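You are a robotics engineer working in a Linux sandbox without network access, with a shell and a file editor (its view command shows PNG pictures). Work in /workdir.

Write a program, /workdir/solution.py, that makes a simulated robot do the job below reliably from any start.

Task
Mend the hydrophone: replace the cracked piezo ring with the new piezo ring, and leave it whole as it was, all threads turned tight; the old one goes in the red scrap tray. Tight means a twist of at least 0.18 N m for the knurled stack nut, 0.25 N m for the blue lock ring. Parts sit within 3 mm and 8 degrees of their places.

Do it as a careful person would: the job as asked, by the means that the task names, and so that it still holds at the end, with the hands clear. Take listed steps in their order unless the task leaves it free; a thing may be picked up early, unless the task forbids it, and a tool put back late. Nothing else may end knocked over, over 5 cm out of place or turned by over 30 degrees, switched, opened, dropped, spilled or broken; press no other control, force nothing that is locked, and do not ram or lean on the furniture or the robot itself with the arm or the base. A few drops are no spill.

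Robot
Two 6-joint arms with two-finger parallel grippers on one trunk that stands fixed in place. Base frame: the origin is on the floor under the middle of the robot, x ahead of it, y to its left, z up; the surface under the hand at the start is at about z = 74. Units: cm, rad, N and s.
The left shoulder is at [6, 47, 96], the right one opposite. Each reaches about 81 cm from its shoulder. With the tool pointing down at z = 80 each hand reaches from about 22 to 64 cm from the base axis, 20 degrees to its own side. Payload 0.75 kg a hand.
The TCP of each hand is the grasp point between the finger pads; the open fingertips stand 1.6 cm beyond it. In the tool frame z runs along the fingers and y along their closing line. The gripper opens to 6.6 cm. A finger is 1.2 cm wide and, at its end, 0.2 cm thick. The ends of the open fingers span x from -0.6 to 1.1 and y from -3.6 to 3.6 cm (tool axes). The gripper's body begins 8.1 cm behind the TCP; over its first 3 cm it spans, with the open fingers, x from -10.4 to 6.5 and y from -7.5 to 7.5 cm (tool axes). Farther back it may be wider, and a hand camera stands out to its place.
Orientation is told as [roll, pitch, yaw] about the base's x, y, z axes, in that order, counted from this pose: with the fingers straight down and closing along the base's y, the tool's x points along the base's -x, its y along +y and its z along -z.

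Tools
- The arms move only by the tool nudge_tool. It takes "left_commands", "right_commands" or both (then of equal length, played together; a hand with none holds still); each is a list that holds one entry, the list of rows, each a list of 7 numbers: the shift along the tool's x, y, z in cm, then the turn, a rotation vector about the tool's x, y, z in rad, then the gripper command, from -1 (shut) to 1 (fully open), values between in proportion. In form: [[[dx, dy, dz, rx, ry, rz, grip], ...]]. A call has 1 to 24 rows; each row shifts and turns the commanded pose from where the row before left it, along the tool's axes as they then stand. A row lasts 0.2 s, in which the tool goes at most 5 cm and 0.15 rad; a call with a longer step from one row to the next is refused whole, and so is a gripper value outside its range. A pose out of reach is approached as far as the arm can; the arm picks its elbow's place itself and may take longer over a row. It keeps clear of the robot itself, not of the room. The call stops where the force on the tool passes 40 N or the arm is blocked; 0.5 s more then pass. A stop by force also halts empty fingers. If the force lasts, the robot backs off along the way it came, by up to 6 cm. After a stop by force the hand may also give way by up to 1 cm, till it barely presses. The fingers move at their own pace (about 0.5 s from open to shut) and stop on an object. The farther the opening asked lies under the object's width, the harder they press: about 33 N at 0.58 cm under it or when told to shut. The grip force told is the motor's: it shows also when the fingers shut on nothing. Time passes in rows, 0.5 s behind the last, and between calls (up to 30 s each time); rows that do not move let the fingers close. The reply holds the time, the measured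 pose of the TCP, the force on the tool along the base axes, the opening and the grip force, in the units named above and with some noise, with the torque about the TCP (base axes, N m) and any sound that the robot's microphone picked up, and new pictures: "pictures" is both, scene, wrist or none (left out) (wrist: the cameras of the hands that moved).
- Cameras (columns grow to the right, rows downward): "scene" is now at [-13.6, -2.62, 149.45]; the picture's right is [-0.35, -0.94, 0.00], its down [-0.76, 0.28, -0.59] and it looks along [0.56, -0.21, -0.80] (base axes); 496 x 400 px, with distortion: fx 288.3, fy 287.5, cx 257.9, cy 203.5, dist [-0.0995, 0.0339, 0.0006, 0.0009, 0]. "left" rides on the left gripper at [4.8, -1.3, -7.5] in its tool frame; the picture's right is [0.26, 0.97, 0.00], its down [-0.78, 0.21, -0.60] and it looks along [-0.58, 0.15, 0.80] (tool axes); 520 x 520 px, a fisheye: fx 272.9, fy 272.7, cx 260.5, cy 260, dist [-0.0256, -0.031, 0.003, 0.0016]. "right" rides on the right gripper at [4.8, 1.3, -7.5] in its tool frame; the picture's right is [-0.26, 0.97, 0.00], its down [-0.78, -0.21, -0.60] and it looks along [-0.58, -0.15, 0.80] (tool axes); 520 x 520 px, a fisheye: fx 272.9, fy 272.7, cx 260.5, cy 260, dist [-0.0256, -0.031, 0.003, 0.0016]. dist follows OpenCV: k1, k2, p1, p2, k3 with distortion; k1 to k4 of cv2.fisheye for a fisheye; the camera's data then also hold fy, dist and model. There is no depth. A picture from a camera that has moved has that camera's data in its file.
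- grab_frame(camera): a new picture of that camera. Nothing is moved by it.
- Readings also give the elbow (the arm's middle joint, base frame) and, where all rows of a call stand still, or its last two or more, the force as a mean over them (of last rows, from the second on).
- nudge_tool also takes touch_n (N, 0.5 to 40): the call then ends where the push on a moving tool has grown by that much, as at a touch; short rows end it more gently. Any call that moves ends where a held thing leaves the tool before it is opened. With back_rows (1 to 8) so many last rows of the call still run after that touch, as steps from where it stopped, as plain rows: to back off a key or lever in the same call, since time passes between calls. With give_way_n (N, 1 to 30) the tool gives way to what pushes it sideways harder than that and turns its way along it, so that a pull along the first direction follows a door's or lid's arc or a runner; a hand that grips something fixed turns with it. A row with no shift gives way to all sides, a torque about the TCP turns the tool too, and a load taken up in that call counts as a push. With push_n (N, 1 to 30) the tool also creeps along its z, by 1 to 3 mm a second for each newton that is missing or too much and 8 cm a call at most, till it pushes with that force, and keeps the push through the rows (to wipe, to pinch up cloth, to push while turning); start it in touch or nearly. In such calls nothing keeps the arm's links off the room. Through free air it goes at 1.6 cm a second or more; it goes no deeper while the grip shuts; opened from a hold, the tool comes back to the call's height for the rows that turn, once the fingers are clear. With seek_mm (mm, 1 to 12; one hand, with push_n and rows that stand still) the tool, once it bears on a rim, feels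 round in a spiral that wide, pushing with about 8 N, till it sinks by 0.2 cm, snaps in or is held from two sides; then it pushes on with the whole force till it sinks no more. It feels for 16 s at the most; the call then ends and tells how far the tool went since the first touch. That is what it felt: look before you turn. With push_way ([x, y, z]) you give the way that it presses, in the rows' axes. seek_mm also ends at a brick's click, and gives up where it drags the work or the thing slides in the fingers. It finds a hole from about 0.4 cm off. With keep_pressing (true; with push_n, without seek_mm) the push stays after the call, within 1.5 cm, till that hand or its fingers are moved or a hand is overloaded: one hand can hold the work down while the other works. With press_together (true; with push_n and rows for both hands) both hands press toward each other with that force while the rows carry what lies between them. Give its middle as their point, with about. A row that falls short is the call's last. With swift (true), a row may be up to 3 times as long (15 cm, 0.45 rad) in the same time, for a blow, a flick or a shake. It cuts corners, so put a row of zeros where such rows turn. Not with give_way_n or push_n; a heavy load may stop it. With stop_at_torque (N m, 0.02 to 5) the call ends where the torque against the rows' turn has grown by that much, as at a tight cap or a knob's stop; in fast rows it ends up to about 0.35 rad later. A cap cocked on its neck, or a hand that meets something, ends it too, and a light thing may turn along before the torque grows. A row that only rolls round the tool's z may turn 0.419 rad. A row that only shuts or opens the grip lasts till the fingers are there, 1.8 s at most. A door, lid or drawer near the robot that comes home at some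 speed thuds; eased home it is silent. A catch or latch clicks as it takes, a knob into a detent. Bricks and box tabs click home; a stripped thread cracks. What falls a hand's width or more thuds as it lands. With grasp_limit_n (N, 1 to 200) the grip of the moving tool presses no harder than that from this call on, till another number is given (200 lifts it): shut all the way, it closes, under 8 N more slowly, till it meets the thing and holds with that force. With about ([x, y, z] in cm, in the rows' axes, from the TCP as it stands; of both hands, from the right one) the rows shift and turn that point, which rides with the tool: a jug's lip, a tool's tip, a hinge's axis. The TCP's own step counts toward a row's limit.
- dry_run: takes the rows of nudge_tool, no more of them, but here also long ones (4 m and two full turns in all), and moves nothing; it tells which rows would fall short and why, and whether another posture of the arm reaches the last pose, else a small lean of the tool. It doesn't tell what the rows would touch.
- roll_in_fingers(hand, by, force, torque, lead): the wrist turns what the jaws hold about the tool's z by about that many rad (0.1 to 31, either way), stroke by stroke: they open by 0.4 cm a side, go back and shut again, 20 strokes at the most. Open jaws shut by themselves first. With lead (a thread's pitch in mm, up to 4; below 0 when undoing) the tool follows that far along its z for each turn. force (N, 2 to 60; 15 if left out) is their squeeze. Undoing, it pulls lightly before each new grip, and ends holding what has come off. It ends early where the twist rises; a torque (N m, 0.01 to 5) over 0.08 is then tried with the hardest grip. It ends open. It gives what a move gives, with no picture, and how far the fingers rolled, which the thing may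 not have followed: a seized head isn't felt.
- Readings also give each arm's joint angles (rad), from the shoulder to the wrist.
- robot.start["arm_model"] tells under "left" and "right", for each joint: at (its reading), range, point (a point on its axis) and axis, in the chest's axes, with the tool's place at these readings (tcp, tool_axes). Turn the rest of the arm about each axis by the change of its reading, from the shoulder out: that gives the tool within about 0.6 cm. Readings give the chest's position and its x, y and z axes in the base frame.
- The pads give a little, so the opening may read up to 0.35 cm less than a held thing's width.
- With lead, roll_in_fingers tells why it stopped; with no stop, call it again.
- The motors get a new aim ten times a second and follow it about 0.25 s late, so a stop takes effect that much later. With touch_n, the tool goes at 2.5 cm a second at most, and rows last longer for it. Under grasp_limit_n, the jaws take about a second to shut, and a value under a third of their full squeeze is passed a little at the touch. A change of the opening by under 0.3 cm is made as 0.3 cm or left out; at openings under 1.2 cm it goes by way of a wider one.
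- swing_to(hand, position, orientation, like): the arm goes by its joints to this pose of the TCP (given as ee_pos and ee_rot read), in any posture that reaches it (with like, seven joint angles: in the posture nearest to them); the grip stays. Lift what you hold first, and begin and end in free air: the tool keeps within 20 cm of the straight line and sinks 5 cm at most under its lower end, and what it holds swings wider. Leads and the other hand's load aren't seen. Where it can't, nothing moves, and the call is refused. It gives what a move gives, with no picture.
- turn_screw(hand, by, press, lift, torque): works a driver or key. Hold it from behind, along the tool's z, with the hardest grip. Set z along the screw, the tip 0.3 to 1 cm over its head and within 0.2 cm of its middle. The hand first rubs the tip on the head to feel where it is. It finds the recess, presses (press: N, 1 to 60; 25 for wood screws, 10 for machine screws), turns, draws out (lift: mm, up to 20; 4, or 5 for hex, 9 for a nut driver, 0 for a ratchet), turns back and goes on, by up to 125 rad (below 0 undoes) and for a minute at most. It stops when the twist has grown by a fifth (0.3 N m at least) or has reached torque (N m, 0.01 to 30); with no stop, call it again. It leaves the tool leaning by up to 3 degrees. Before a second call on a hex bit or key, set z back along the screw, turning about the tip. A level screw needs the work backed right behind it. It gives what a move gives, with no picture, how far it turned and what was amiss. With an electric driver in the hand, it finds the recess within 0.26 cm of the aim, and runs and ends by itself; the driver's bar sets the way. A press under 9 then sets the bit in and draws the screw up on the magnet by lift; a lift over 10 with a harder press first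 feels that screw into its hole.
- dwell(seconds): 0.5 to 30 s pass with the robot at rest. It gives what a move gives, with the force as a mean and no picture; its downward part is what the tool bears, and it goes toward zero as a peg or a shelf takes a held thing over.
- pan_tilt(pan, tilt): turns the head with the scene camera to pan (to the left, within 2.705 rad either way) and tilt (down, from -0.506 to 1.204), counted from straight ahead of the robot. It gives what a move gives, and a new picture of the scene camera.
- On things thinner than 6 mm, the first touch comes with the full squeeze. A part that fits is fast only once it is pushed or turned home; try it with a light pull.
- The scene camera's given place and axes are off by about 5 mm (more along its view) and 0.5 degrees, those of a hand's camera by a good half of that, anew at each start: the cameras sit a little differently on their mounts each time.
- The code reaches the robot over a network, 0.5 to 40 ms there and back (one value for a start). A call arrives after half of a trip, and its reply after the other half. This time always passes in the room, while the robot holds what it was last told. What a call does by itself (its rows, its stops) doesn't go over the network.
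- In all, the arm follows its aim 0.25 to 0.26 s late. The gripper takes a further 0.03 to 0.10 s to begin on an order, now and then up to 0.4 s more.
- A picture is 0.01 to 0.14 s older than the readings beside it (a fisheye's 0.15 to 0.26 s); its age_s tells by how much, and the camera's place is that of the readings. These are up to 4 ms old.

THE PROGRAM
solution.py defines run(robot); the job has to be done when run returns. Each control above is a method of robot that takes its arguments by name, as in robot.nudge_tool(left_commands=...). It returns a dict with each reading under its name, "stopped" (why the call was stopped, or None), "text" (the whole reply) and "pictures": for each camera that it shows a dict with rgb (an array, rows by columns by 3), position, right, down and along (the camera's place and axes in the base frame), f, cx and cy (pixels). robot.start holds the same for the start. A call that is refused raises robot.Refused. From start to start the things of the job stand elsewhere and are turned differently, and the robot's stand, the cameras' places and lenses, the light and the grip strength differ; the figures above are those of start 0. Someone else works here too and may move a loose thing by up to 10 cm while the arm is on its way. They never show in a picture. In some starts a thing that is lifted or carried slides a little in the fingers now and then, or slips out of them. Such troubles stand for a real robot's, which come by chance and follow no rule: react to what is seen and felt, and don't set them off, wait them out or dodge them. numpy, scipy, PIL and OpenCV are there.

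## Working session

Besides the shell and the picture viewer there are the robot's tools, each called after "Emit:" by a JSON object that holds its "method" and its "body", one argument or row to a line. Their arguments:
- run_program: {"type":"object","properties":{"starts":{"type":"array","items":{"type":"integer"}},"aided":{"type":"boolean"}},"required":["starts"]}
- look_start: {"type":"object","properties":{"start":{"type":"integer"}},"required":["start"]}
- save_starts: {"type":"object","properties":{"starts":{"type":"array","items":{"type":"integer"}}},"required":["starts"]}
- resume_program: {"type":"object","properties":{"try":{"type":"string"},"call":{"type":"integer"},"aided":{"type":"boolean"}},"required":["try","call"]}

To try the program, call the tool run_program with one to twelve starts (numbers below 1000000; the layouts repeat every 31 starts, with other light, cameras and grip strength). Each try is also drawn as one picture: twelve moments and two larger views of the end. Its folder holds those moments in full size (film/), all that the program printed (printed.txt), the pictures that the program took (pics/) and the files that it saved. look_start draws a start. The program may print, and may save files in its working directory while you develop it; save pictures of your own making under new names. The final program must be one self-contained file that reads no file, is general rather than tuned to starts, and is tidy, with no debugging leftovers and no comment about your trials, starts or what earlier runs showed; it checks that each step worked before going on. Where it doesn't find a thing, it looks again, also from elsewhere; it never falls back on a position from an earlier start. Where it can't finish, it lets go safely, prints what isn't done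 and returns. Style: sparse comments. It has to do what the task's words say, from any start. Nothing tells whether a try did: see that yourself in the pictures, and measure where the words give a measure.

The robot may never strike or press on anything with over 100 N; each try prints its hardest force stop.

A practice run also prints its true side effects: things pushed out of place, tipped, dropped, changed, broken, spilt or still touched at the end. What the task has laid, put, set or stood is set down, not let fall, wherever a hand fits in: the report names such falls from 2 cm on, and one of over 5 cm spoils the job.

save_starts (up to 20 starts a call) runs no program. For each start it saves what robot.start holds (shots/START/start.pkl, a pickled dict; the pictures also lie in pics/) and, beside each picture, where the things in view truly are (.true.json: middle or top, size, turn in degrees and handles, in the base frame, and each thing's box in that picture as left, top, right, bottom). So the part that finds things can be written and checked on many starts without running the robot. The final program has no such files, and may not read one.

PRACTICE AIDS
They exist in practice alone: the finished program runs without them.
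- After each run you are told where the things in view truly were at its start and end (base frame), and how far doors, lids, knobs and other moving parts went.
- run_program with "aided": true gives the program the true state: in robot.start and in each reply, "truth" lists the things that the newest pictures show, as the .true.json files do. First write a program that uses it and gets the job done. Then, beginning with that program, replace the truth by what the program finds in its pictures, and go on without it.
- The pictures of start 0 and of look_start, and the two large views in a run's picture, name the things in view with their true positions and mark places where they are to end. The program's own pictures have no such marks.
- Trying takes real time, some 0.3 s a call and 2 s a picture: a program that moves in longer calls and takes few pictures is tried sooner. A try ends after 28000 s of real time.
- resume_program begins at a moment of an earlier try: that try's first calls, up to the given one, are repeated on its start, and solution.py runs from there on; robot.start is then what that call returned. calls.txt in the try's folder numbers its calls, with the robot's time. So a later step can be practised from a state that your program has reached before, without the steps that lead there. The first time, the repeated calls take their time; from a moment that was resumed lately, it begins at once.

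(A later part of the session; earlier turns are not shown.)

Emit:
{"method": "run_program", "body": {
  "starts": [62,64,65,68,69,71,72,75,76,79],
  "aided": true
}}

```text
start 62: the program ran to its end; ended at 992 s after 526 calls; force stops 0; side effects: none; picture: runs/043_start62/film.png
truly, at the start (base frame, cm): hydrophone body middle [52.9, -15.7, 79.5], turned -88.0 degrees; piezo ring middle [43.4, -1.0, 74.7], turned -155.0 degrees; yellow guard cage middle [52.1, -15.7, 82.7], turned -88.0 degrees; black hydrophone cap middle [52.1, -15.7, 82.3], turned -88.0 degrees; blue lock ring middle [52.1, -15.7, 78.9], turned -88.0 degrees; red scrap tray top [53.3, 1.7, 74.4], turned 165.0 degrees; microphone foot middle [36.1, -37.9, 76.4], turned -80.0 degrees; microphone foot middle [43.1, -37.9, 76.4], turned -105.0 degrees; microphone foot middle [50.1, -37.9, 76.4], turned -65.0 degrees; red scrap tray middle [53.3, 1.7, 75.2], turned 165.0 degrees; pink piezo washer middle [36.1, -46.1, 74.4], turned -90.0 degrees; pink piezo washer middle [43.1, -46.1, 74.4], turned -90.0 degrees; white jack plug middle [34.4, 31.9, 74.7], turned 177.0 degrees; yellow jack plug middle [38.1, 31.9, 74.7], turned 177.0 degrees; pink piezo washer middle [50.1, -46.1, 74.4], turned -90.0 degrees; red jack plug middle [41.8, 31.9, 74.7], turned 177.0 degrees
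truly, at the end (base frame, cm): hydrophone body middle [52.2, -14.8, 79.5], turned -84.0 degrees; yellow guard cage middle [51.4, -15.0, 82.7], turned -56.0 degrees; black hydrophone cap middle [51.4, -14.9, 82.3], turned -64.0 degrees; blue lock ring middle [51.4, -14.9, 78.9], turned 37.0 degrees; cracked piezo ring middle [53.1, 2.4, 75.1], turned -81.0 degrees; red scrap tray top [53.3, 1.7, 74.4], turned 165.0 degrees; microphone foot middle [36.1, -37.9, 76.4], turned -80.0 degrees; white jack plug middle [34.4, 31.9, 74.7], turned 177.0 degrees; pink piezo washer middle [36.1, -46.1, 74.4], turned -90.0 degrees; yellow jack plug middle [38.1, 31.9, 74.7], turned 177.0 degrees; microphone foot middle [43.1, -37.9, 76.4], turned -105.0 degrees; red jack plug middle [41.8, 31.9, 74.7], turned 177.0 degrees; pink piezo washer middle [43.1, -46.1, 74.4], turned -90.0 degrees; black weight middle [36.1, -54.3, 74.5], turned -90.0 degrees; blue jack plug middle [45.5, 31.9, 74.7], turned 177.0 degrees; brass weight middle [43.1, -54.3, 74.5], turned -90.0 degrees

start 64: the program ran to its end; ended at 969 s after 530 calls; force stops 1, the hardest at 40 N; side effects: cm foot3 was pushed out of place; cm foot3 is still touched; hy body is still touched; picture: runs/043_start64/film.png
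truly, at the start (base frame, cm): hydrophone body middle [46.1, -4.8, 79.5], turned -35.0 degrees; piezo ring middle [49.1, 5.3, 74.7], turned 9.0 degrees; yellow guard cage middle [45.7, -5.4, 82.7], turned -35.0 degrees; black hydrophone cap middle [45.7, -5.4, 82.3], turned -35.0 degrees; blue lock ring middle [45.7, -5.4, 78.9], turned -35.0 degrees; red scrap tray top [35.7, 7.8, 74.4], turned 93.0 degrees; red scrap tray middle [35.7, 7.8, 75.2], turned 93.0 degrees; microphone foot middle [31.1, -32.9, 76.4], turned -80.0 degrees; microphone foot middle [38.1, -32.9, 76.4], turned -105.0 degrees; microphone foot middle [45.1, -32.9, 76.4], turned -65.0 degrees; pink piezo washer middle [31.1, -41.1, 74.4], turned -90.0 degrees; pink piezo washer middle [38.1, -41.1, 74.4], turned -90.0 degrees; pink piezo washer middle [45.1, -41.1, 74.4], turned -90.0 degrees; hydrophone leaflet middle [67.2, -1.4, 87.3], turned -86.0 degrees; yellow jack plug middle [33.1, 36.9, 74.7], turned 177.0 degrees; red jack plug middle [36.8, 36.9, 74.7], turned 177.0 degrees
truly, at the end (base frame, cm): hydrophone body middle [46.3, -7.8, 79.9], turned -16.0 degrees; piezo ring middle [46.5, -8.3, 80.7], turned 151.0 degrees; brass electrode middle [46.9, -8.2, 81.7], turned 178.0 degrees; piezo ring middle [47.3, -8.1, 82.7], turned 149.0 degrees; green insulator middle [47.7, -7.9, 83.8], turned -179.0 degrees; yellow guard cage middle [48.9, -21.2, 77.9], turned -57.0 degrees; knurled stack nut middle [48.2, -7.7, 85.2], turned -77.0 degrees; black hydrophone cap middle [41.3, -21.4, 77.5], turned -68.0 degrees; blue lock ring middle [49.0, -21.1, 74.7], turned 48.0 degrees; cracked piezo ring middle [33.0, -7.7, 74.7], turned -4.0 degrees; red scrap tray top [35.7, 7.8,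 74.4], turned 93.0 degrees; microphone foot middle [44.1, -9.9, 83.9], turned 158.0 degrees; red scrap tray middle [35.7, 7.8, 75.2], turned 93.0 degrees; hydrophone leaflet middle [67.2, -1.4, 87.3], turned -86.0 degrees; microphone foot middle [38.1, -32.9, 76.4], turned -105.0 degrees; microphone foot middle [31.1, -32.9, 76.4], turned -80.0 degrees
Trying again: the right hand was stopped at [43.  -9.8 85.5]: stopped in row 13 (right hand): the force on the tool passed its limit at 40 N (the readings are from after the stop); the commanded pose is now the measured one.
Trying again: the right hand lost its load at [ 43.  -10.1  89.4].
Trying again: the stack nut slipped while it was turned.
Trying again: the stack nut slipped while it was turned.
Trying again: the stack nut slipped while it was turned.
); after(r, *a, **k); return r
  File "solution.py", line 1688, in turn
    raise Trouble(f'the {part.name} slipped while it was turned')
<run_path>.Trouble: the stack nut slipped while it was turned

start 65: the program ran to its end; ended at 987 s after 535 calls; force stops 0; side effects: none; picture: runs/043_start65/film.png
truly, at the start (base frame, cm): hydrophone body middle [47.5, -17.8, 79.5], turned -114.0 degrees; piezo ring middle [66.4, -20.4, 74.7], turned -15.0 degrees; yellow guard cage middle [46.8, -17.5, 82.7], turned -114.0 degrees; black hydrophone cap middle [46.8, -17.5, 82.3], turned -114.0 degrees; blue lock ring middle [46.8, -17.5, 78.9], turned -114.0 degrees; red scrap tray top [60.1, -5.8, 74.4], turned 135.0 degrees; white jack plug middle [34.4, 16.9, 74.7], turned 177.0 degrees; yellow jack plug middle [38.1, 16.9, 74.7], turned 177.0 degrees; red jack plug middle [41.8, 16.9, 74.7], turned 177.0 degrees; blue jack plug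 middle [45.5, 16.9, 74.7], turned 177.0 degrees; microphone foot middle [43.1, -52.9, 76.4], turned -105.0 degrees; microphone foot middle [36.1, -52.9, 76.4], turned -80.0 degrees; microphone foot middle [50.1, -52.9, 76.4], turned -65.0 degrees; green jack plug middle [49.2, 16.9, 74.7], turned 177.0 degrees; red scrap tray middle [60.1, -5.8, 75.2], turned 135.0 degrees; pink piezo washer middle [43.1, -61.1, 74.4], turned -90.0 degrees
truly, at the end (base frame, cm): hydrophone body middle [46.6, -16.8, 79.5], turned -115.0 degrees; brass electrode middle [45.9, -16.5, 81.3], turned -10.0 degrees; piezo ring middle [45.9, -16.5, 82.4], turned -114.0 degrees; green insulator middle [45.9, -16.5, 83.6], turned -130.0 degrees; yellow guard cage middle [45.9, -16.5, 82.7], turned -86.0 degrees; knurled stack nut middle [45.9, -16.5, 84.5], turned -12.0 degrees; black hydrophone cap middle [45.9, -16.5, 82.3], turned -87.0 degrees; blue lock ring middle [45.9, -16.5, 78.9], turned 13.0 degrees; cracked piezo ring middle [60.2, -5.3, 75.1], turned -9.0 degrees; red scrap tray top [60.1, -5.8, 74.4], turned 135.0 degrees; microphone foot middle [36.1, -52.9, 76.4], turned -80.0 degrees; microphone foot middle [43.1, -52.9, 76.4], turned -105.0 degrees; pink piezo washer middle [36.1, -61.1, 74.4], turned -90.0 degrees; white jack plug middle [34.4, 16.9, 74.7], turned 177.0 degrees; microphone foot middle [50.1, -52.9, 76.4], turned -65.0 degrees; yellow jack plug middle [38.1, 16.9, 74.7], turned 177.0 degrees

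start 68: the program ran to its end; ended at 1039 s after 569 calls; force stops 0; side effects: none; picture: runs/043_start68/film.png
truly, at the start (base frame, cm): hydrophone body middle [37.1, 17.1, 79.5], turned -28.0 degrees; piezo ring middle [54.7, -1.6, 74.7], turned 124.0 degrees; yellow guard cage middle [36.7, 16.4, 82.7], turned -28.0 degrees; black hydrophone cap middle [36.7, 16.4, 82.3], turned -28.0 degrees; blue lock ring middle [36.7, 16.4, 78.9], turned -28.0 degrees; red scrap tray top [50.6, 12.3, 74.4], turned 179.0 degrees; red scrap tray middle [50.6, 12.3, 75.2], turned 179.0 degrees; yellow jack plug middle [33.1, 31.9, 74.7], turned 177.0 degrees; white jack plug middle [29.4, 31.9, 74.7], turned 177.0 degrees; red jack plug middle [36.8, 31.9, 74.7], turned 177.0 degrees; blue jack plug middle [40.5, 31.9, 74.7], turned 177.0 degrees; green jack plug middle [44.2, 31.9, 74.7], turned 177.0 degrees
truly, at the end (base frame, cm): hydrophone body middle [36.1, 16.8, 79.5], turned -31.0 degrees; yellow guard cage middle [35.7, 16.1, 82.7], turned 13.0 degrees; black hydrophone cap middle [35.8, 16.1, 82.3], turned -10.0 degrees; blue lock ring middle [35.7, 16.1, 78.9], turned 120.0 degrees; cracked piezo ring middle [50.6, 12.8, 75.1], turned -41.0 degrees; red scrap tray top [50.6, 12.3, 74.4], turned 179.0 degrees; microphone foot middle [31.1, -37.8, 76.4], turned -80.0 degrees; microphone foot middle [38.1, -37.8, 76.4], turned -105.0 degrees; pink piezo washer middle [31.1, -46.0, 74.4], turned -90.0 degrees; white jack plug middle [29.4, 31.9, 74.7], turned 177.0 degrees; pink piezo washer middle [38.1, -46.0, 74.4], turned -90.0 degrees; yellow jack plug middle [33.1, 31.9, 74.7], turned 177.0 degrees; red jack plug middle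 [36.8, 31.9, 74.7], turned 177.0 degrees; microphone foot middle [45.1, -37.8, 76.4], turned -65.0 degrees; blue jack plug middle [40.5, 31.9, 74.7], turned 177.0 degrees; black weight middle [31.1, -54.2, 74.5], turned -90.0 degrees

start 69: the program ran to its end; ended at 1065 s after 553 calls; force stops 0; side effects: none; picture: runs/043_start69/film.png
truly, at the start (base frame, cm): hydrophone body middle [38.5, 9.8, 79.5], turned -128.0 degrees; piezo ring middle [49.1, 7.4, 74.7], turned 36.0 degrees; yellow guard cage middle [37.9, 10.2, 82.7], turned -128.0 degrees; black hydrophone cap middle [37.9, 10.2, 82.3], turned -128.0 degrees; blue lock ring middle [37.9, 10.2, 78.9], turned -128.0 degrees; red scrap tray top [53.6, -8.2, 74.4], turned 178.0 degrees; red jack plug middle [41.8, 21.9, 74.7], turned 177.0 degrees; blue jack plug middle [45.5, 21.9, 74.7], turned 177.0 degrees; yellow jack plug middle [38.1, 21.9, 74.7], turned 177.0 degrees; green jack plug middle [49.2, 21.9, 74.7], turned 177.0 degrees; white jack plug middle [34.4, 21.9, 74.7], turned 177.0 degrees; red scrap tray middle [53.6, -8.2, 75.2], turned 178.0 degrees
truly, at the end (base frame, cm): hydrophone body middle [38.4, 9.1, 79.5], turned -130.0 degrees; yellow guard cage middle [37.8, 9.6, 82.7], turned -104.0 degrees; black hydrophone cap middle [37.8, 9.6, 82.3], turned -102.0 degrees; blue lock ring middle [37.8, 9.6, 78.9], turned -16.0 degrees; cracked piezo ring middle [53.7, -7.5, 75.1], turned 15.0 degrees; red scrap tray top [53.7, -8.1, 74.4], turned 178.0 degrees; microphone foot middle [36.1, -47.9, 76.4], turned -80.0 degrees; microphone foot middle [43.1, -47.9, 76.4], turned -105.0 degrees; pink piezo washer middle [36.1, -56.1, 74.4], turned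 -90.0 degrees; white jack plug middle [34.4, 21.9, 74.7], turned 177.0 degrees; yellow jack plug middle [38.1, 21.9, 74.7], turned 177.0 degrees; microphone foot middle [50.1, -47.9, 76.4], turned -65.0 degrees; pink piezo washer middle [43.1, -56.1, 74.4], turned -90.0 degrees; red jack plug middle [41.8, 21.9, 74.7], turned 177.0 degrees; blue jack plug middle [45.5, 21.9, 74.7], turned 177.0 degrees; black weight middle [36.1, -64.3, 74.5], turned -90.0 degrees
Trying again: the left hand was stopped at [35.7 -5.9 90.3]: out of reach.

start 71: the program ran to its end; ended at 1002 s after 538 calls; force stops 0; side effects: none; picture: runs/043_start71/film.png
truly, at the start (base frame, cm): hydrophone body middle [45.7, -13.3, 79.5], turned -51.0 degrees; piezo ring middle [54.3, -10.1, 74.7], turned -134.0 degrees; yellow guard cage middle [45.1, -13.8, 82.7], turned -51.0 degrees; black hydrophone cap middle [45.1, -13.8, 82.3], turned -51.0 degrees; blue lock ring middle [45.1, -13.8, 78.9], turned -51.0 degrees; red scrap tray top [43.1, 13.1, 74.4], turned 119.0 degrees; red scrap tray middle [43.1, 13.1, 75.2], turned 119.0 degrees; microphone foot middle [38.1, -42.9, 76.4], turned -105.0 degrees; microphone foot middle [31.1, -42.9, 76.4], turned -80.0 degrees; microphone foot middle [45.1, -42.9, 76.4], turned -65.0 degrees; yellow jack plug middle [33.1, 26.9, 74.7], turned 177.0 degrees; red jack plug middle [36.8, 26.9, 74.7], turned 177.0 degrees; white jack plug middle [29.4, 26.9, 74.7], turned 177.0 degrees; blue jack plug middle [40.5, 26.9, 74.7], turned 177.0 degrees; green jack plug middle [44.2, 26.9, 74.7], turned 177.0 degrees; pink piezo washer middle [38.1, -51.1, 74.4], turned -90.0 degrees
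truly, at the end (base frame, cm): hydrophone body middle [45.0, -12.6, 79.5], turned -51.0 degrees; yellow guard cage middle [44.4, -13.2, 82.7], turned -25.0 degrees; black hydrophone cap middle [44.5, -13.1, 82.3], turned -23.0 degrees; blue lock ring middle [44.5, -13.1, 78.9], turned 75.0 degrees; cracked piezo ring middle [43.2, 12.6, 75.1], turned 112.0 degrees; red scrap tray top [43.1, 13.1, 74.4], turned 119.0 degrees; microphone foot middle [31.1, -42.9, 76.4], turned -80.0 degrees; microphone foot middle [38.1, -42.9, 76.4], turned -105.0 degrees; pink piezo washer middle [31.1, -51.1, 74.4], turned -90.0 degrees; white jack plug middle [29.4, 26.9, 74.7], turned 177.0 degrees; yellow jack plug middle [33.1, 26.9, 74.7], turned 177.0 degrees; microphone foot middle [45.1, -42.9, 76.4], turned -65.0 degrees; pink piezo washer middle [38.1, -51.1, 74.4], turned -90.0 degrees; red jack plug middle [36.8, 26.9, 74.7], turned 177.0 degrees; blue jack plug middle [40.5, 26.9, 74.7], turned 177.0 degrees; pink piezo washer middle [45.1, -51.1, 74.4], turned -90.0 degrees

start 72: the program ran to its end; ended at 927 s after 515 calls; force stops 0; side effects: none; picture: runs/043_start72/film.png
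truly, at the start (base frame, cm): hydrophone body middle [47.0, -14.2, 79.5], turned -44.0 degrees; piezo ring middle [36.4, 11.8, 74.7], turned -16.0 degrees; yellow guard cage middle [46.5, -14.8, 82.7], turned -44.0 degrees; black hydrophone cap middle [46.5, -14.8, 82.3], turned -44.0 degrees; blue lock ring middle [46.5, -14.8, 78.9], turned -44.0 degrees; red scrap tray top [46.4, 0.0, 74.4], turned 96.0 degrees; red scrap tray middle [46.4, 0.0, 75.2], turned 96.0 degrees; microphone foot middle [31.1, -37.9, 76.4], turned -80.0 degrees; microphone foot middle [38.1, -37.9, 76.4], turned -105.0 degrees; red jack plug middle [36.8, 31.9, 74.7], turned 177.0 degrees; yellow jack plug middle [33.1, 31.9, 74.7], turned 177.0 degrees; blue jack plug middle [40.5, 31.9, 74.7], turned 177.0 degrees; white jack plug middle [29.4, 31.9, 74.7], turned 177.0 degrees; microphone foot middle [45.1, -37.9, 76.4], turned -65.0 degrees; green jack plug middle [44.2, 31.9, 74.7], turned 177.0 degrees; pink piezo washer middle [31.1, -46.1, 74.4], turned -90.0 degrees
truly, at the end (base frame, cm): hydrophone body middle [46.6, -13.3, 79.5], turned -43.0 degrees; yellow guard cage middle [46.1, -13.8, 82.7], turned -15.0 degrees; black hydrophone cap middle [46.1, -13.8, 82.3], turned -15.0 degrees; blue lock ring middle [46.1, -13.8, 78.9], turned 81.0 degrees; cracked piezo ring middle [46.8, 0.6, 75.1], turned 27.0 degrees; red scrap tray top [46.5, 0.0, 74.4], turned 96.0 degrees; microphone foot middle [31.1, -37.9, 76.4], turned -80.0 degrees; microphone foot middle [38.1, -37.9, 76.4], turned -105.0 degrees; pink piezo washer middle [31.1, -46.1, 74.4], turned -90.0 degrees; white jack plug middle [29.4, 31.9, 74.7], turned 177.0 degrees; yellow jack plug middle [33.1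, 31.9, 74.7], turned 177.0 degrees; red jack plug middle [36.8, 31.9, 74.7], turned 177.0 degrees; pink piezo washer middle [38.1, -46.1, 74.4], turned -90.0 degrees; blue jack plug middle [40.5, 31.9, 74.7], turned 177.0 degrees; microphone foot middle [45.1, -37.9, 76.4], turned -65.0 degrees; black weight middle [31.1, -54.3, 74.5], turned -90.0 degrees

start 75: the program ran to its end; ended at 942 s after 512 calls; force stops 0; side effects: none; picture: runs/043_start75/film.png
truly, at the start (base frame, cm): hydrophone body middle [45.4, -16.8, 79.5], turned -6.0 degrees; piezo ring middle [40.4, 6.3, 74.7], turned 157.0 degrees; yellow guard cage middle [45.3, -17.5, 82.7], turned -6.0 degrees; black hydrophone cap middle [45.3, -17.5, 82.3], turned -6.0 degrees; blue lock ring middle [45.3, -17.5, 78.9], turned -6.0 degrees; red scrap tray top [55.7, -5.1, 74.4], turned 173.0 degrees; white jack plug middle [29.4, 16.9, 74.7], turned 177.0 degrees; yellow jack plug middle [33.1, 16.9, 74.7], turned 177.0 degrees; red jack plug middle [36.8, 16.9, 74.7], turned 177.0 degrees; blue jack plug middle [40.5, 16.9, 74.7], turned 177.0 degrees; microphone foot middle [31.1, -52.9, 76.4], turned -80.0 degrees; microphone foot middle [38.1, -52.9, 76.4], turned -105.0 degrees; green jack plug middle [44.2, 16.9, 74.7], turned 177.0 degrees; microphone foot middle [45.1, -52.9, 76.4], turned -65.0 degrees; red scrap tray middle [55.7, -5.1, 75.2], turned 173.0 degrees; pink piezo washer middle [31.1, -61.1, 74.4], turned -90.0 degrees
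truly, at the end (base frame, cm): hydrophone body middle [45.0, -15.8, 79.5], turned -6.0 degrees; piezo ring middle [44.9, -16.6, 80.2], turned 177.0 degrees; brass electrode middle [45.0, -16.6, 81.3], turned -3.0 degrees; piezo ring middle [44.9, -16.6, 82.4], turned -20.0 degrees; green insulator middle [44.9, -16.6, 83.6], turned -5.0 degrees; yellow guard cage middle [44.9, -16.6, 82.7], turned 10.0 degrees; black hydrophone cap middle [45.0, -16.6, 82.3], turned 21.0 degrees; blue lock ring middle [45.0, -16.6, 78.9], turned 96.0 degrees; cracked piezo ring middle [55.9, -4.5, 75.1], turned -2.0 degrees; red scrap tray top [55.7, -5.1, 74.4], turned 173.0 degrees; microphone foot middle [31.1, -52.9, 76.4], turned -80.0 degrees; microphone foot middle [38.1, -52.9, 76.4], turned -105.0 degrees; microphone foot middle [45.1, -52.9, 76.4], turned -65.0 degrees; pink piezo washer middle [31.1, -61.1, 74.4], turned -90.0 degrees; white jack plug middle [29.4, 16.9, 74.7], turned 177.0 degrees; pink piezo washer middle [38.1, -61.1, 74.4], turned -90.0 degrees

start 76: the program ran to its end; ended at 1024 s after 553 calls; force stops 0; side effects: none; picture: runs/043_start76/film.png
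truly, at the start (base frame, cm): hydrophone body middle [38.3, -3.4, 79.5], turned -64.0 degrees; piezo ring middle [56.4, -12.9, 74.7], turned -4.0 degrees; yellow guard cage middle [37.6, -3.7, 82.7], turned -64.0 degrees; black hydrophone cap middle [37.6, -3.7, 82.3], turned -64.0 degrees; blue lock ring middle [37.6, -3.7, 78.9], turned -64.0 degrees; red scrap tray top [53.7, 2.4, 74.4], turned -41.0 degrees; yellow jack plug middle [33.1, 26.9, 74.7], turned 177.0 degrees; red jack plug middle [36.8, 26.9, 74.7], turned 177.0 degrees; white jack plug middle [29.4, 26.9, 74.7], turned 177.0 degrees; blue jack plug middle [40.5, 26.9, 74.7], turned 177.0 degrees; green jack plug middle [44.2, 26.9, 74.7], turned 177.0 degrees; red scrap tray middle [53.7, 2.4, 75.2], turned -41.0 degrees; microphone foot middle [31.1, -42.9, 76.4], turned -80.0 degrees; microphone foot middle [38.1, -42.9, 76.4], turned -105.0 degrees
truly, at the end (base frame, cm): hydrophone body middle [37.5, -4.0, 79.5], turned -66.0 degrees; yellow guard cage middle [36.8, -4.4, 82.7], turned -40.0 degrees; black hydrophone cap middle [36.8, -4.3, 82.3], turned -38.0 degrees; blue lock ring middle [36.8, -4.3, 78.9], turned 46.0 degrees; cracked piezo ring middle [53.3, 3.0, 75.1], turned 14.0 degrees; red scrap tray top [53.7, 2.4, 74.4], turned -41.0 degrees; microphone foot middle [31.1, -42.9, 76.4], turned -80.0 degrees; microphone foot middle [38.1, -42.9, 76.4], turned -105.0 degrees; pink piezo washer middle [31.1, -51.1, 74.4], turned -90.0 degrees; white jack plug middle [29.4, 26.9, 74.7], turned 177.0 degrees; yellow jack plug middle [33.1, 26.9, 74.7], turned 177.0 degrees; red jack plug middle [36.8, 26.9, 74.7], turned 177.0 degrees; pink piezo washer middle [38.1, -51.1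, 74.4], turned -90.0 degrees; microphone foot middle [45.1, -42.9, 76.4], turned -65.0 degrees; blue jack plug middle [40.5, 26.9, 74.7], turned 177.0 degrees; green jack plug middle [44.2, 26.9, 74.7], turned 177.0 degrees
Trying again: the right hand lost its load at [ 38.3 -11.6  89.3].

start 79: the program ran to its end; ended at 670 s after 382 calls; force stops 0; side effects: hy body is still touched; picture: runs/043_start79/film.png
truly, at the start (base frame, cm): hydrophone body middle [44.7, -22.2, 79.5], turned -151.0 degrees; piezo ring middle [34.2, 1.5, 74.7], turned 6.0 degrees; yellow guard cage middle [44.3, -21.6, 82.7], turned -151.0 degrees; black hydrophone cap middle [44.3, -21.6, 82.3], turned -151.0 degrees; blue lock ring middle [44.3, -21.6, 78.9], turned -151.0 degrees; red scrap tray top [48.8, -5.8, 74.4], turned 24.0 degrees; microphone foot middle [38.1, -47.9, 76.4], turned -105.0 degrees; microphone foot middle [45.1, -47.9, 76.4], turned -65.0 degrees; red scrap tray middle [48.8, -5.8, 75.2], turned 24.0 degrees; microphone foot middle [31.1, -47.9, 76.4], turned -80.0 degrees; pink piezo washer middle [38.1, -56.1, 74.4], turned -90.0 degrees; pink piezo washer middle [45.1, -56.1, 74.4], turned -90.0 degrees; pink piezo washer middle [31.1, -56.1, 74.4], turned -90.0 degrees; white jack plug middle [29.4, 21.9, 74.7], turned 177.0 degrees; yellow jack plug middle [33.1, 21.9, 74.7], turned 177.0 degrees; red jack plug middle [36.8, 21.9, 74.7], turned 177.0 degrees
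truly, at the end (base frame, cm): hydrophone body middle [37.6, -14.9, 79.5], turned 0.0 degrees; piezo ring middle [38.8, -34.5, 74.7], turned -34.0 degrees; brass electrode middle [31.2, -23.6, 75.8], turned -60.0 degrees; piezo ring middle [41.6, -29.7, 74.7], turned -63.0 degrees; green insulator middle [48.0, -30.8, 74.5], turned 8.0 degrees; yellow guard cage middle [47.7, -17.6, 77.9], turned -53.0 degrees; knurled stack nut middle [37.8, -23.6, 74.4], turned -23.0 degrees; black hydrophone cap middle [47.7, -24.9, 77.5], turned -17.0 degrees; blue lock ring middle [47.7, -17.5, 74.7], turned 57.0 degrees; cracked piezo ring middle [31.1, -23.6, 74.7], turned -68.0 degrees; red scrap tray top [48.8, -5.8, 74.4], turned 24.0 degrees; red scrap tray middle [48.8, -5.8, 75.2], turned 24.0 degrees; hydrophone leaflet middle [70.5, -12.6, 87.3], turned -83.0 degrees; microphone foot middle [38.1, -47.9, 76.4], turned -105.0 degrees; red jack plug middle [36.8, 21.9, 74.7], turned 177.0 degrees; microphone foot middle [31.1, -47.9, 76.4], turned -80.0 degrees
Trying again: the right hand lost its load at [ 37.4 -15.4  86.3].
Trying again: the lower piezo ring could not be gripped.
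Trying again: the lower piezo ring could not be gripped.
Trying again: the lower piezo ring could not be gripped.
Trying again: the lower piezo ring could not be gripped.
Trying again: the lower piezo ring could not be gripped.
tempt
    return step(*arguments)
  File "solution.py", line 1819, in take_off
    raise Trouble(f'the {part.name} could not be gripped')
<run_path>.Trouble: the lower piezo ring could not be gripped
```

```bash
cd /workdir; grep -v "settle\|shift #\|   turn #\|grip #" runs/043_start64/dbg.txt | cut -c1-200 | head -120
```

```text
Mon Dec 28 10:43:12 2026
   tray Tray(middle=array([36.56,  7.9 , 74.  ]), angle=np.float32(-1.5083776)) 
   strays [50.   5.5 74. ]
   mount 1.00 right [ 4.21  1.3  -8.96]
     fit #5 h12.6 [47.17 -5.33 73.97] tilt [-4.2  1.7] s 0.72
     fit #7 h12.6 [47.15 -5.11 73.92] tilt [-4.2  1.2] s 0.72
     fit #9 h12.6 [47.67 -5.45 73.88] tilt [-4.2  1.5] s 0.72
     fit #11 h12.6 [47.25 -5.43 74.09] tilt [-4.3  1.7] s 0.69
     fit #13 h12.6 [47.09 -5.25 74.04] tilt [-4.7  1.9] s 0.69
   joints right [45.09 -5.13 74.  ] [0.2 0.9 0.4 0.3 1.7] [-1.55  0.08 -0.23  4.22  2.1  -4.46]
     fit #5 h12.6 [45.07 -5.1  74.  ] tilt [ 0.1 -0.1] s 0.71
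     fit #7 h12.6 [45.12 -4.96 73.96] tilt [ 0.  -0.6] s 0.72
     fit #9 h12.6 [45.11 -5.01 74.03] tilt [ 0.  -0.5] s 0.73
     fit #11 h12.6 [45.06 -5.12 74.01] tilt [ 0.  -0.1] s 0.69
     fit #13 h12.6 [45.1  -5.12 74.14] tilt [-0.5 -0. ] s 0.69
   joints right [45.08 -5.13 74.  ] [0.2 0.9 0.4 0.3 1.7] [-1.55  0.08 -0.22  4.23  2.11 -4.45]
   tray Tray(middle=array([35.34,  8.57, 74.  ]), angle=np.float32(-1.518213)) tray [35.7, 7.8, 75.2] y93 t0
   strays [48.75  5.75 74.  ]
     fit #17 h1.4 [48.64  5.7  73.78] tilt [-0.2 -0.4] s 0.80
   plan right [45. -9. 74.] -91 2.0 via [45.04 -7.07 74.  ] spots [ 48.5 -21. ] [ 41. -21.] [ 34.75 -21.  ] [ 29.75 -18.5 ] [ 34.75 -14.75] [ 29.75 -12.25] [32.25 -7.25] [29.75 -2.25]
     fit #19 h7.8 [44.79 -5.32 78.9 ] tilt [2.  0.8] s 0.73
     fit #30 h12.6 [44.61 -8.25 74.03] tilt [-0.2 -0. ] s 0.65
     fit #32 h12.6 [44.47 -8.29 74.  ] tilt [ 0.  -0.1] s 0.68
     fit #34 h12.6 [44.44 -8.27 74.04] tilt [ 0.2 -0.1] s 0.72
     fit #36 h12.6 [44.57 -8.32 73.98] tilt [-0.2 -0.2] s 0.67
     fit #38 h12.6 [44.59 -8.22 74.  ] tilt [-0.1 -0.6] s 0.64
     fit #40 h12.6 [44.55 -8.25 74.  ] tilt [ 0.1 -0.3] s 0.66
   joints right [44.55 -8.35 74.  ] [1.1 1.3 0.4 0.6 0.7 0.6] [-1.48  0.   -0.16  4.04  2.1  -4.13]
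     fit #30 h12.6 [44.65 -8.3  74.07] tilt [-0.4  0.1] s 0.66
     fit #32 h12.6 [44.51 -8.33 74.04] tilt [-0.1 -0. ] s 0.67
     fit #34 h12.6 [44.5  -8.35 74.1 ] tilt [ 0. -0.] s 0.72
     fit #36 h12.6 [44.61 -8.36 74.03] tilt [-0.3 -0.1] s 0.67
     fit #38 h12.6 [44.63 -8.28 74.04] tilt [-0.3 -0.4] s 0.63
     fit #40 h12.6 [44.59 -8.3  74.05] tilt [-0.  -0.2] s 0.66
   joints right [44.55 -8.35 74.  ] [1.1 1.3 0.5 0.6 0.7 0.7] [-1.48 -0.   -0.15  4.04  2.09 -4.13]
   gland 56 body [45.5, -8.0, 79.5] y-34 t0
     fit #42 h7.8 [44.16 -8.41 78.92] tilt [2.6 0.3] s 0.70
     fit #53 h7.8 [44.62 -8.28 78.91] tilt [ 0.1 -1.5] s 0.72
   gland 88 body [45.2, -8.1, 79.5] y-1 t0
   mount 1.00 left [ 4.41 -1.32 -8.64]
     fit #56 h12.6 [45.12 -9.   74.24] tilt [0.7 0.8] s 0.70
     fit #58 h12.6 [45.97 -9.91 73.35] tilt [-5.1  6. ] s 0.46
     fit #60 h12.6 [45.09 -8.98 74.22] tilt [0.7 0.8] s 0.72
     fit #62 h12.6 [45.22 -9.04 74.25] tilt [0.5 0.8] s 0.68
     fit #64 h12.6 [45.29 -8.99 74.04] tilt [1.1 0. ] s 0.67
   joints left [45.71 -8.94 74.  ] [ 0.9 17.3  0.4  0.8  1.4] [ 0.22  0.23  0.11 -0.68 -0.74  0.69]
     fit #56 h12.6 [45.64 -9.08 74.01] tilt [0.  0.6] s 0.69
     fit #58 h12.6 [45.68 -9.18 74.05] tilt [-0.3  0.6] s 0.72
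     fit #60 h12.6 [45.69 -9.05 74.08] tilt [-0.1  0.8] s 0.73
     fit #62 h12.6 [45.77 -9.11 74.03] tilt [-0.2  0.6] s 0.67
     fit #64 h12.6 [45.78 -9.06 73.9 ] tilt [0.2 0.1] s 0.68
   joints left [45.45 -9.27 74.  ] [0.7 1.3 0.6 0.5 1.5] [ 0.27  0.27 -0.07 -0.7  -0.65 -0.88]
     fit #66 h12.6 [45.68 -9.37 74.04] tilt [-0.7  0.5] s 0.75
     fit #68 h12.6 [45.44 -9.38 74.16] tilt [-0.2  0.6] s 0.71
     fit #70 h12.6 [45.46 -9.33 73.91] tilt [-0.6  0.4] s 0.71
     fit #72 h12.6 [45.52 -9.08 73.93] tilt [0.1 0.1] s 0.76
     fit #74 h12.6 [45.44 -9.23 73.99] tilt [-0.5  0.3] s 0.66
   joints left [44.79 -8.94 74.  ] [0.8 0.6 0.3 0.4 0.9] [ 0.21 -0.29  0.73 -0.52  0.03 -2.33]
     fit #66 h12.6 [44.99 -8.95 74.01] tilt [-0.7  0.2] s 0.76
     fit #68 h12.6 [44.87 -8.95 74.03] tilt [-0.3  0. ] s 0.71
     fit #70 h12.6 [44.93 -9.   74.03] tilt [-0.6  0.4] s 0.71
     fit #72 h12.6 [44.89 -8.93 74.01] tilt [-0.4  0.2] s 0.75
     fit #74 h12.6 [44.91 -8.96 74.04] tilt [-0.7  0.2] s 0.66
   joints left [44.8  -8.94 74.  ] [0.8 0.6 0.3 0.4 0.9] [ 0.21 -0.28  0.72 -0.52  0.03 -2.31]
     fit #77 h1.4 [48.79  5.69 73.89] tilt [-0.3 -0.9] s 0.69
   laid new piezo ring [29.82 -2.27 74.  ]
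     fit #89 h7.8 [44.61 -8.26 78.95] tilt [-0.1 -1.8] s 0.74
   gland 88 body [45.2, -8.1, 79.5] y-1 t0
== setup done #95 t=163 real 301 calls 273 body [45.2, -8.2, 79.5] y-1 t0
     fit #97 h7.8 [44.53 -8.94 78.97] tilt [0.7 1.8] s 0.75
     comes_up 1.3 True
   laid yellow cage [ 48.45 -20.81  74.  ]
== off6 done #133 t=249 real 680 calls 652 body [45.4, -8.1, 79.5] y-1 t0
     fit #135 h7.0 [44.89 -8.54 78.69] tilt [-0.1 -0.3] s 0.71
   !! #139 None pop
     comes_up 2.0 True
     fit #142 h1.4 [29.65 -2.15 73.49] tilt [ 0.4 -0.5] s 0.73
   laid black cap [ 40.83 -20.95  74.  ]
== off5 done #147 t=271 real 749 calls 720 body [45.3, -8.2, 79.5] y-2 t0
     fit #149 h0.9 [44.72 -8.64 84.06] tilt [ 0.1 -0.3] s 0.79
   cracked lower piezo ring cracked [45.3, -8.9, 80.2] y-2 t0
== name done #152 t=277 real 770 calls 740 body [45.3, -8.2, 79.5] y-2 t0
     fit #154 h0.9 [44.75 -8.68 84.08] tilt [-0.2 -0.1] s 0.76
     comes_up 1.3 True
     fit #188 h1.4 [29.83 -2.2  73.74] tilt [-0.  -0.9] s 0.74
   laid stack nut [ 34.63 -20.81  74.  ]
== off4 done #193 t=368 real 1176 calls 1146 body [45.2, -8.2, 79.5] y-2 t0
     fit #195 h1.0 [44.54 -8.7  83.  ] tilt [0.1 0. ] s 0.66
     comes_up 1.3 True
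     fit #202 h1.4 [29.88 -2.4  74.  ] tilt [-0.3 -0.9] s 0.72
   laid green insulator [ 29.8  -18.35  74.  ]
== off3 done #207 t=389 real 1252 calls 1221 body [45.2, -8.2, 79.5] y-2 t0
     fit #209 h1.4 [44.55 -8.69 81.6 ] tilt [ 0.5 -1.3] s 0.74
     comes_up 1.3 True
     fit #216 h7.8 [ 48.37 -20.84  73.97] tilt [ 0.6 -0.3] s 0.81
     fit #216 h7.0 [ 40.78 -21.03  73.83] tilt [ 0.1 -0.4] s 0.72
     fit #216 h0.9 [ 34.47 -20.9   73.74] tilt [-0.1  0.2] s 0.92
     fit #216 h1.0 [ 29.54 -18.45  73.05] tilt [ 0.8 -0.2] s 0.90
   laid upper piezo ring [ 34.73 -14.77  74.  ]
== off2 done #221 t=411 real 1322 calls 1289 body [45.2, -8.3, 79.5] y-2 t0
     fit #223 h0.8 [44.59 -8.7  80.77] tilt [-0.3 -0.2] s 0.56
     comes_up 1.3 True
     fit #230 h0.9 [ 34.53 -20.94  73.43] tilt [-0.3  0.2] s 0.80
     fit #230 h1.0 [ 29.67 -18.51  73.18] tilt [-0.1  0.2] s 0.93
     fit #230 h1.4 [ 34.87 -14.8   73.59] tilt [-0.2 -0.1] s 0.80
   laid brass electrode [ 29.85 -12.17  74.  ]
== off1 done #235 t=431 real 1375 calls 1341 body [45.2, -8.3, 79.5] y-2 t0
     fit #237 h1.4 [44.6  -8.65 79.15] tilt [-1.2 -1.3] s 0.68
     comes_up 1.3 True
     fit #244 h0.9 [ 34.48 -21.07  73.4 ] tilt [-0.   0.1] s 0.77
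     fit #244 h1.0 [ 29.62 -18.72  73.08] tilt [-0.1  0. ] s 0.79
     fit #244 h1.4 [ 34.87 -14.96  73.37] tilt [-0.4  0.2] s 0.78
     fit #244 h0.8 [ 29.83 -12.31  73.55] tilt [-0. -0.] s 0.98
   laid lower piezo ring [32.4  -7.28 74.  ]
== off0 done #249 t=454 real 1424 calls 1389 body [45.2, -8.3, 79.5] y-2 t0
     fit #251 h1.4 [29.86 -2.45 73.88] tilt [-0.3 -0.5] s 0.77
     fit #251 h1.4 [32.51 -7.3  73.71] tilt [ 0.  -0.1] s 0.71
     fit #256 h1.4 [44.72 -5.92 86.63] tilt [ 0.8 -1.2] s 0.72
     fit #256 h4.8 [44.56 -8.76 74.03] tilt [-0.1 -0. ] s 0.89
   lined up new piezo ring [44.56 -8.76 84.9 ] hang [ 0.05 -0.04  0.47] tilt [0. 0. 0.] piezo r [45.3, -6.2, 87.4] y60 t1
```

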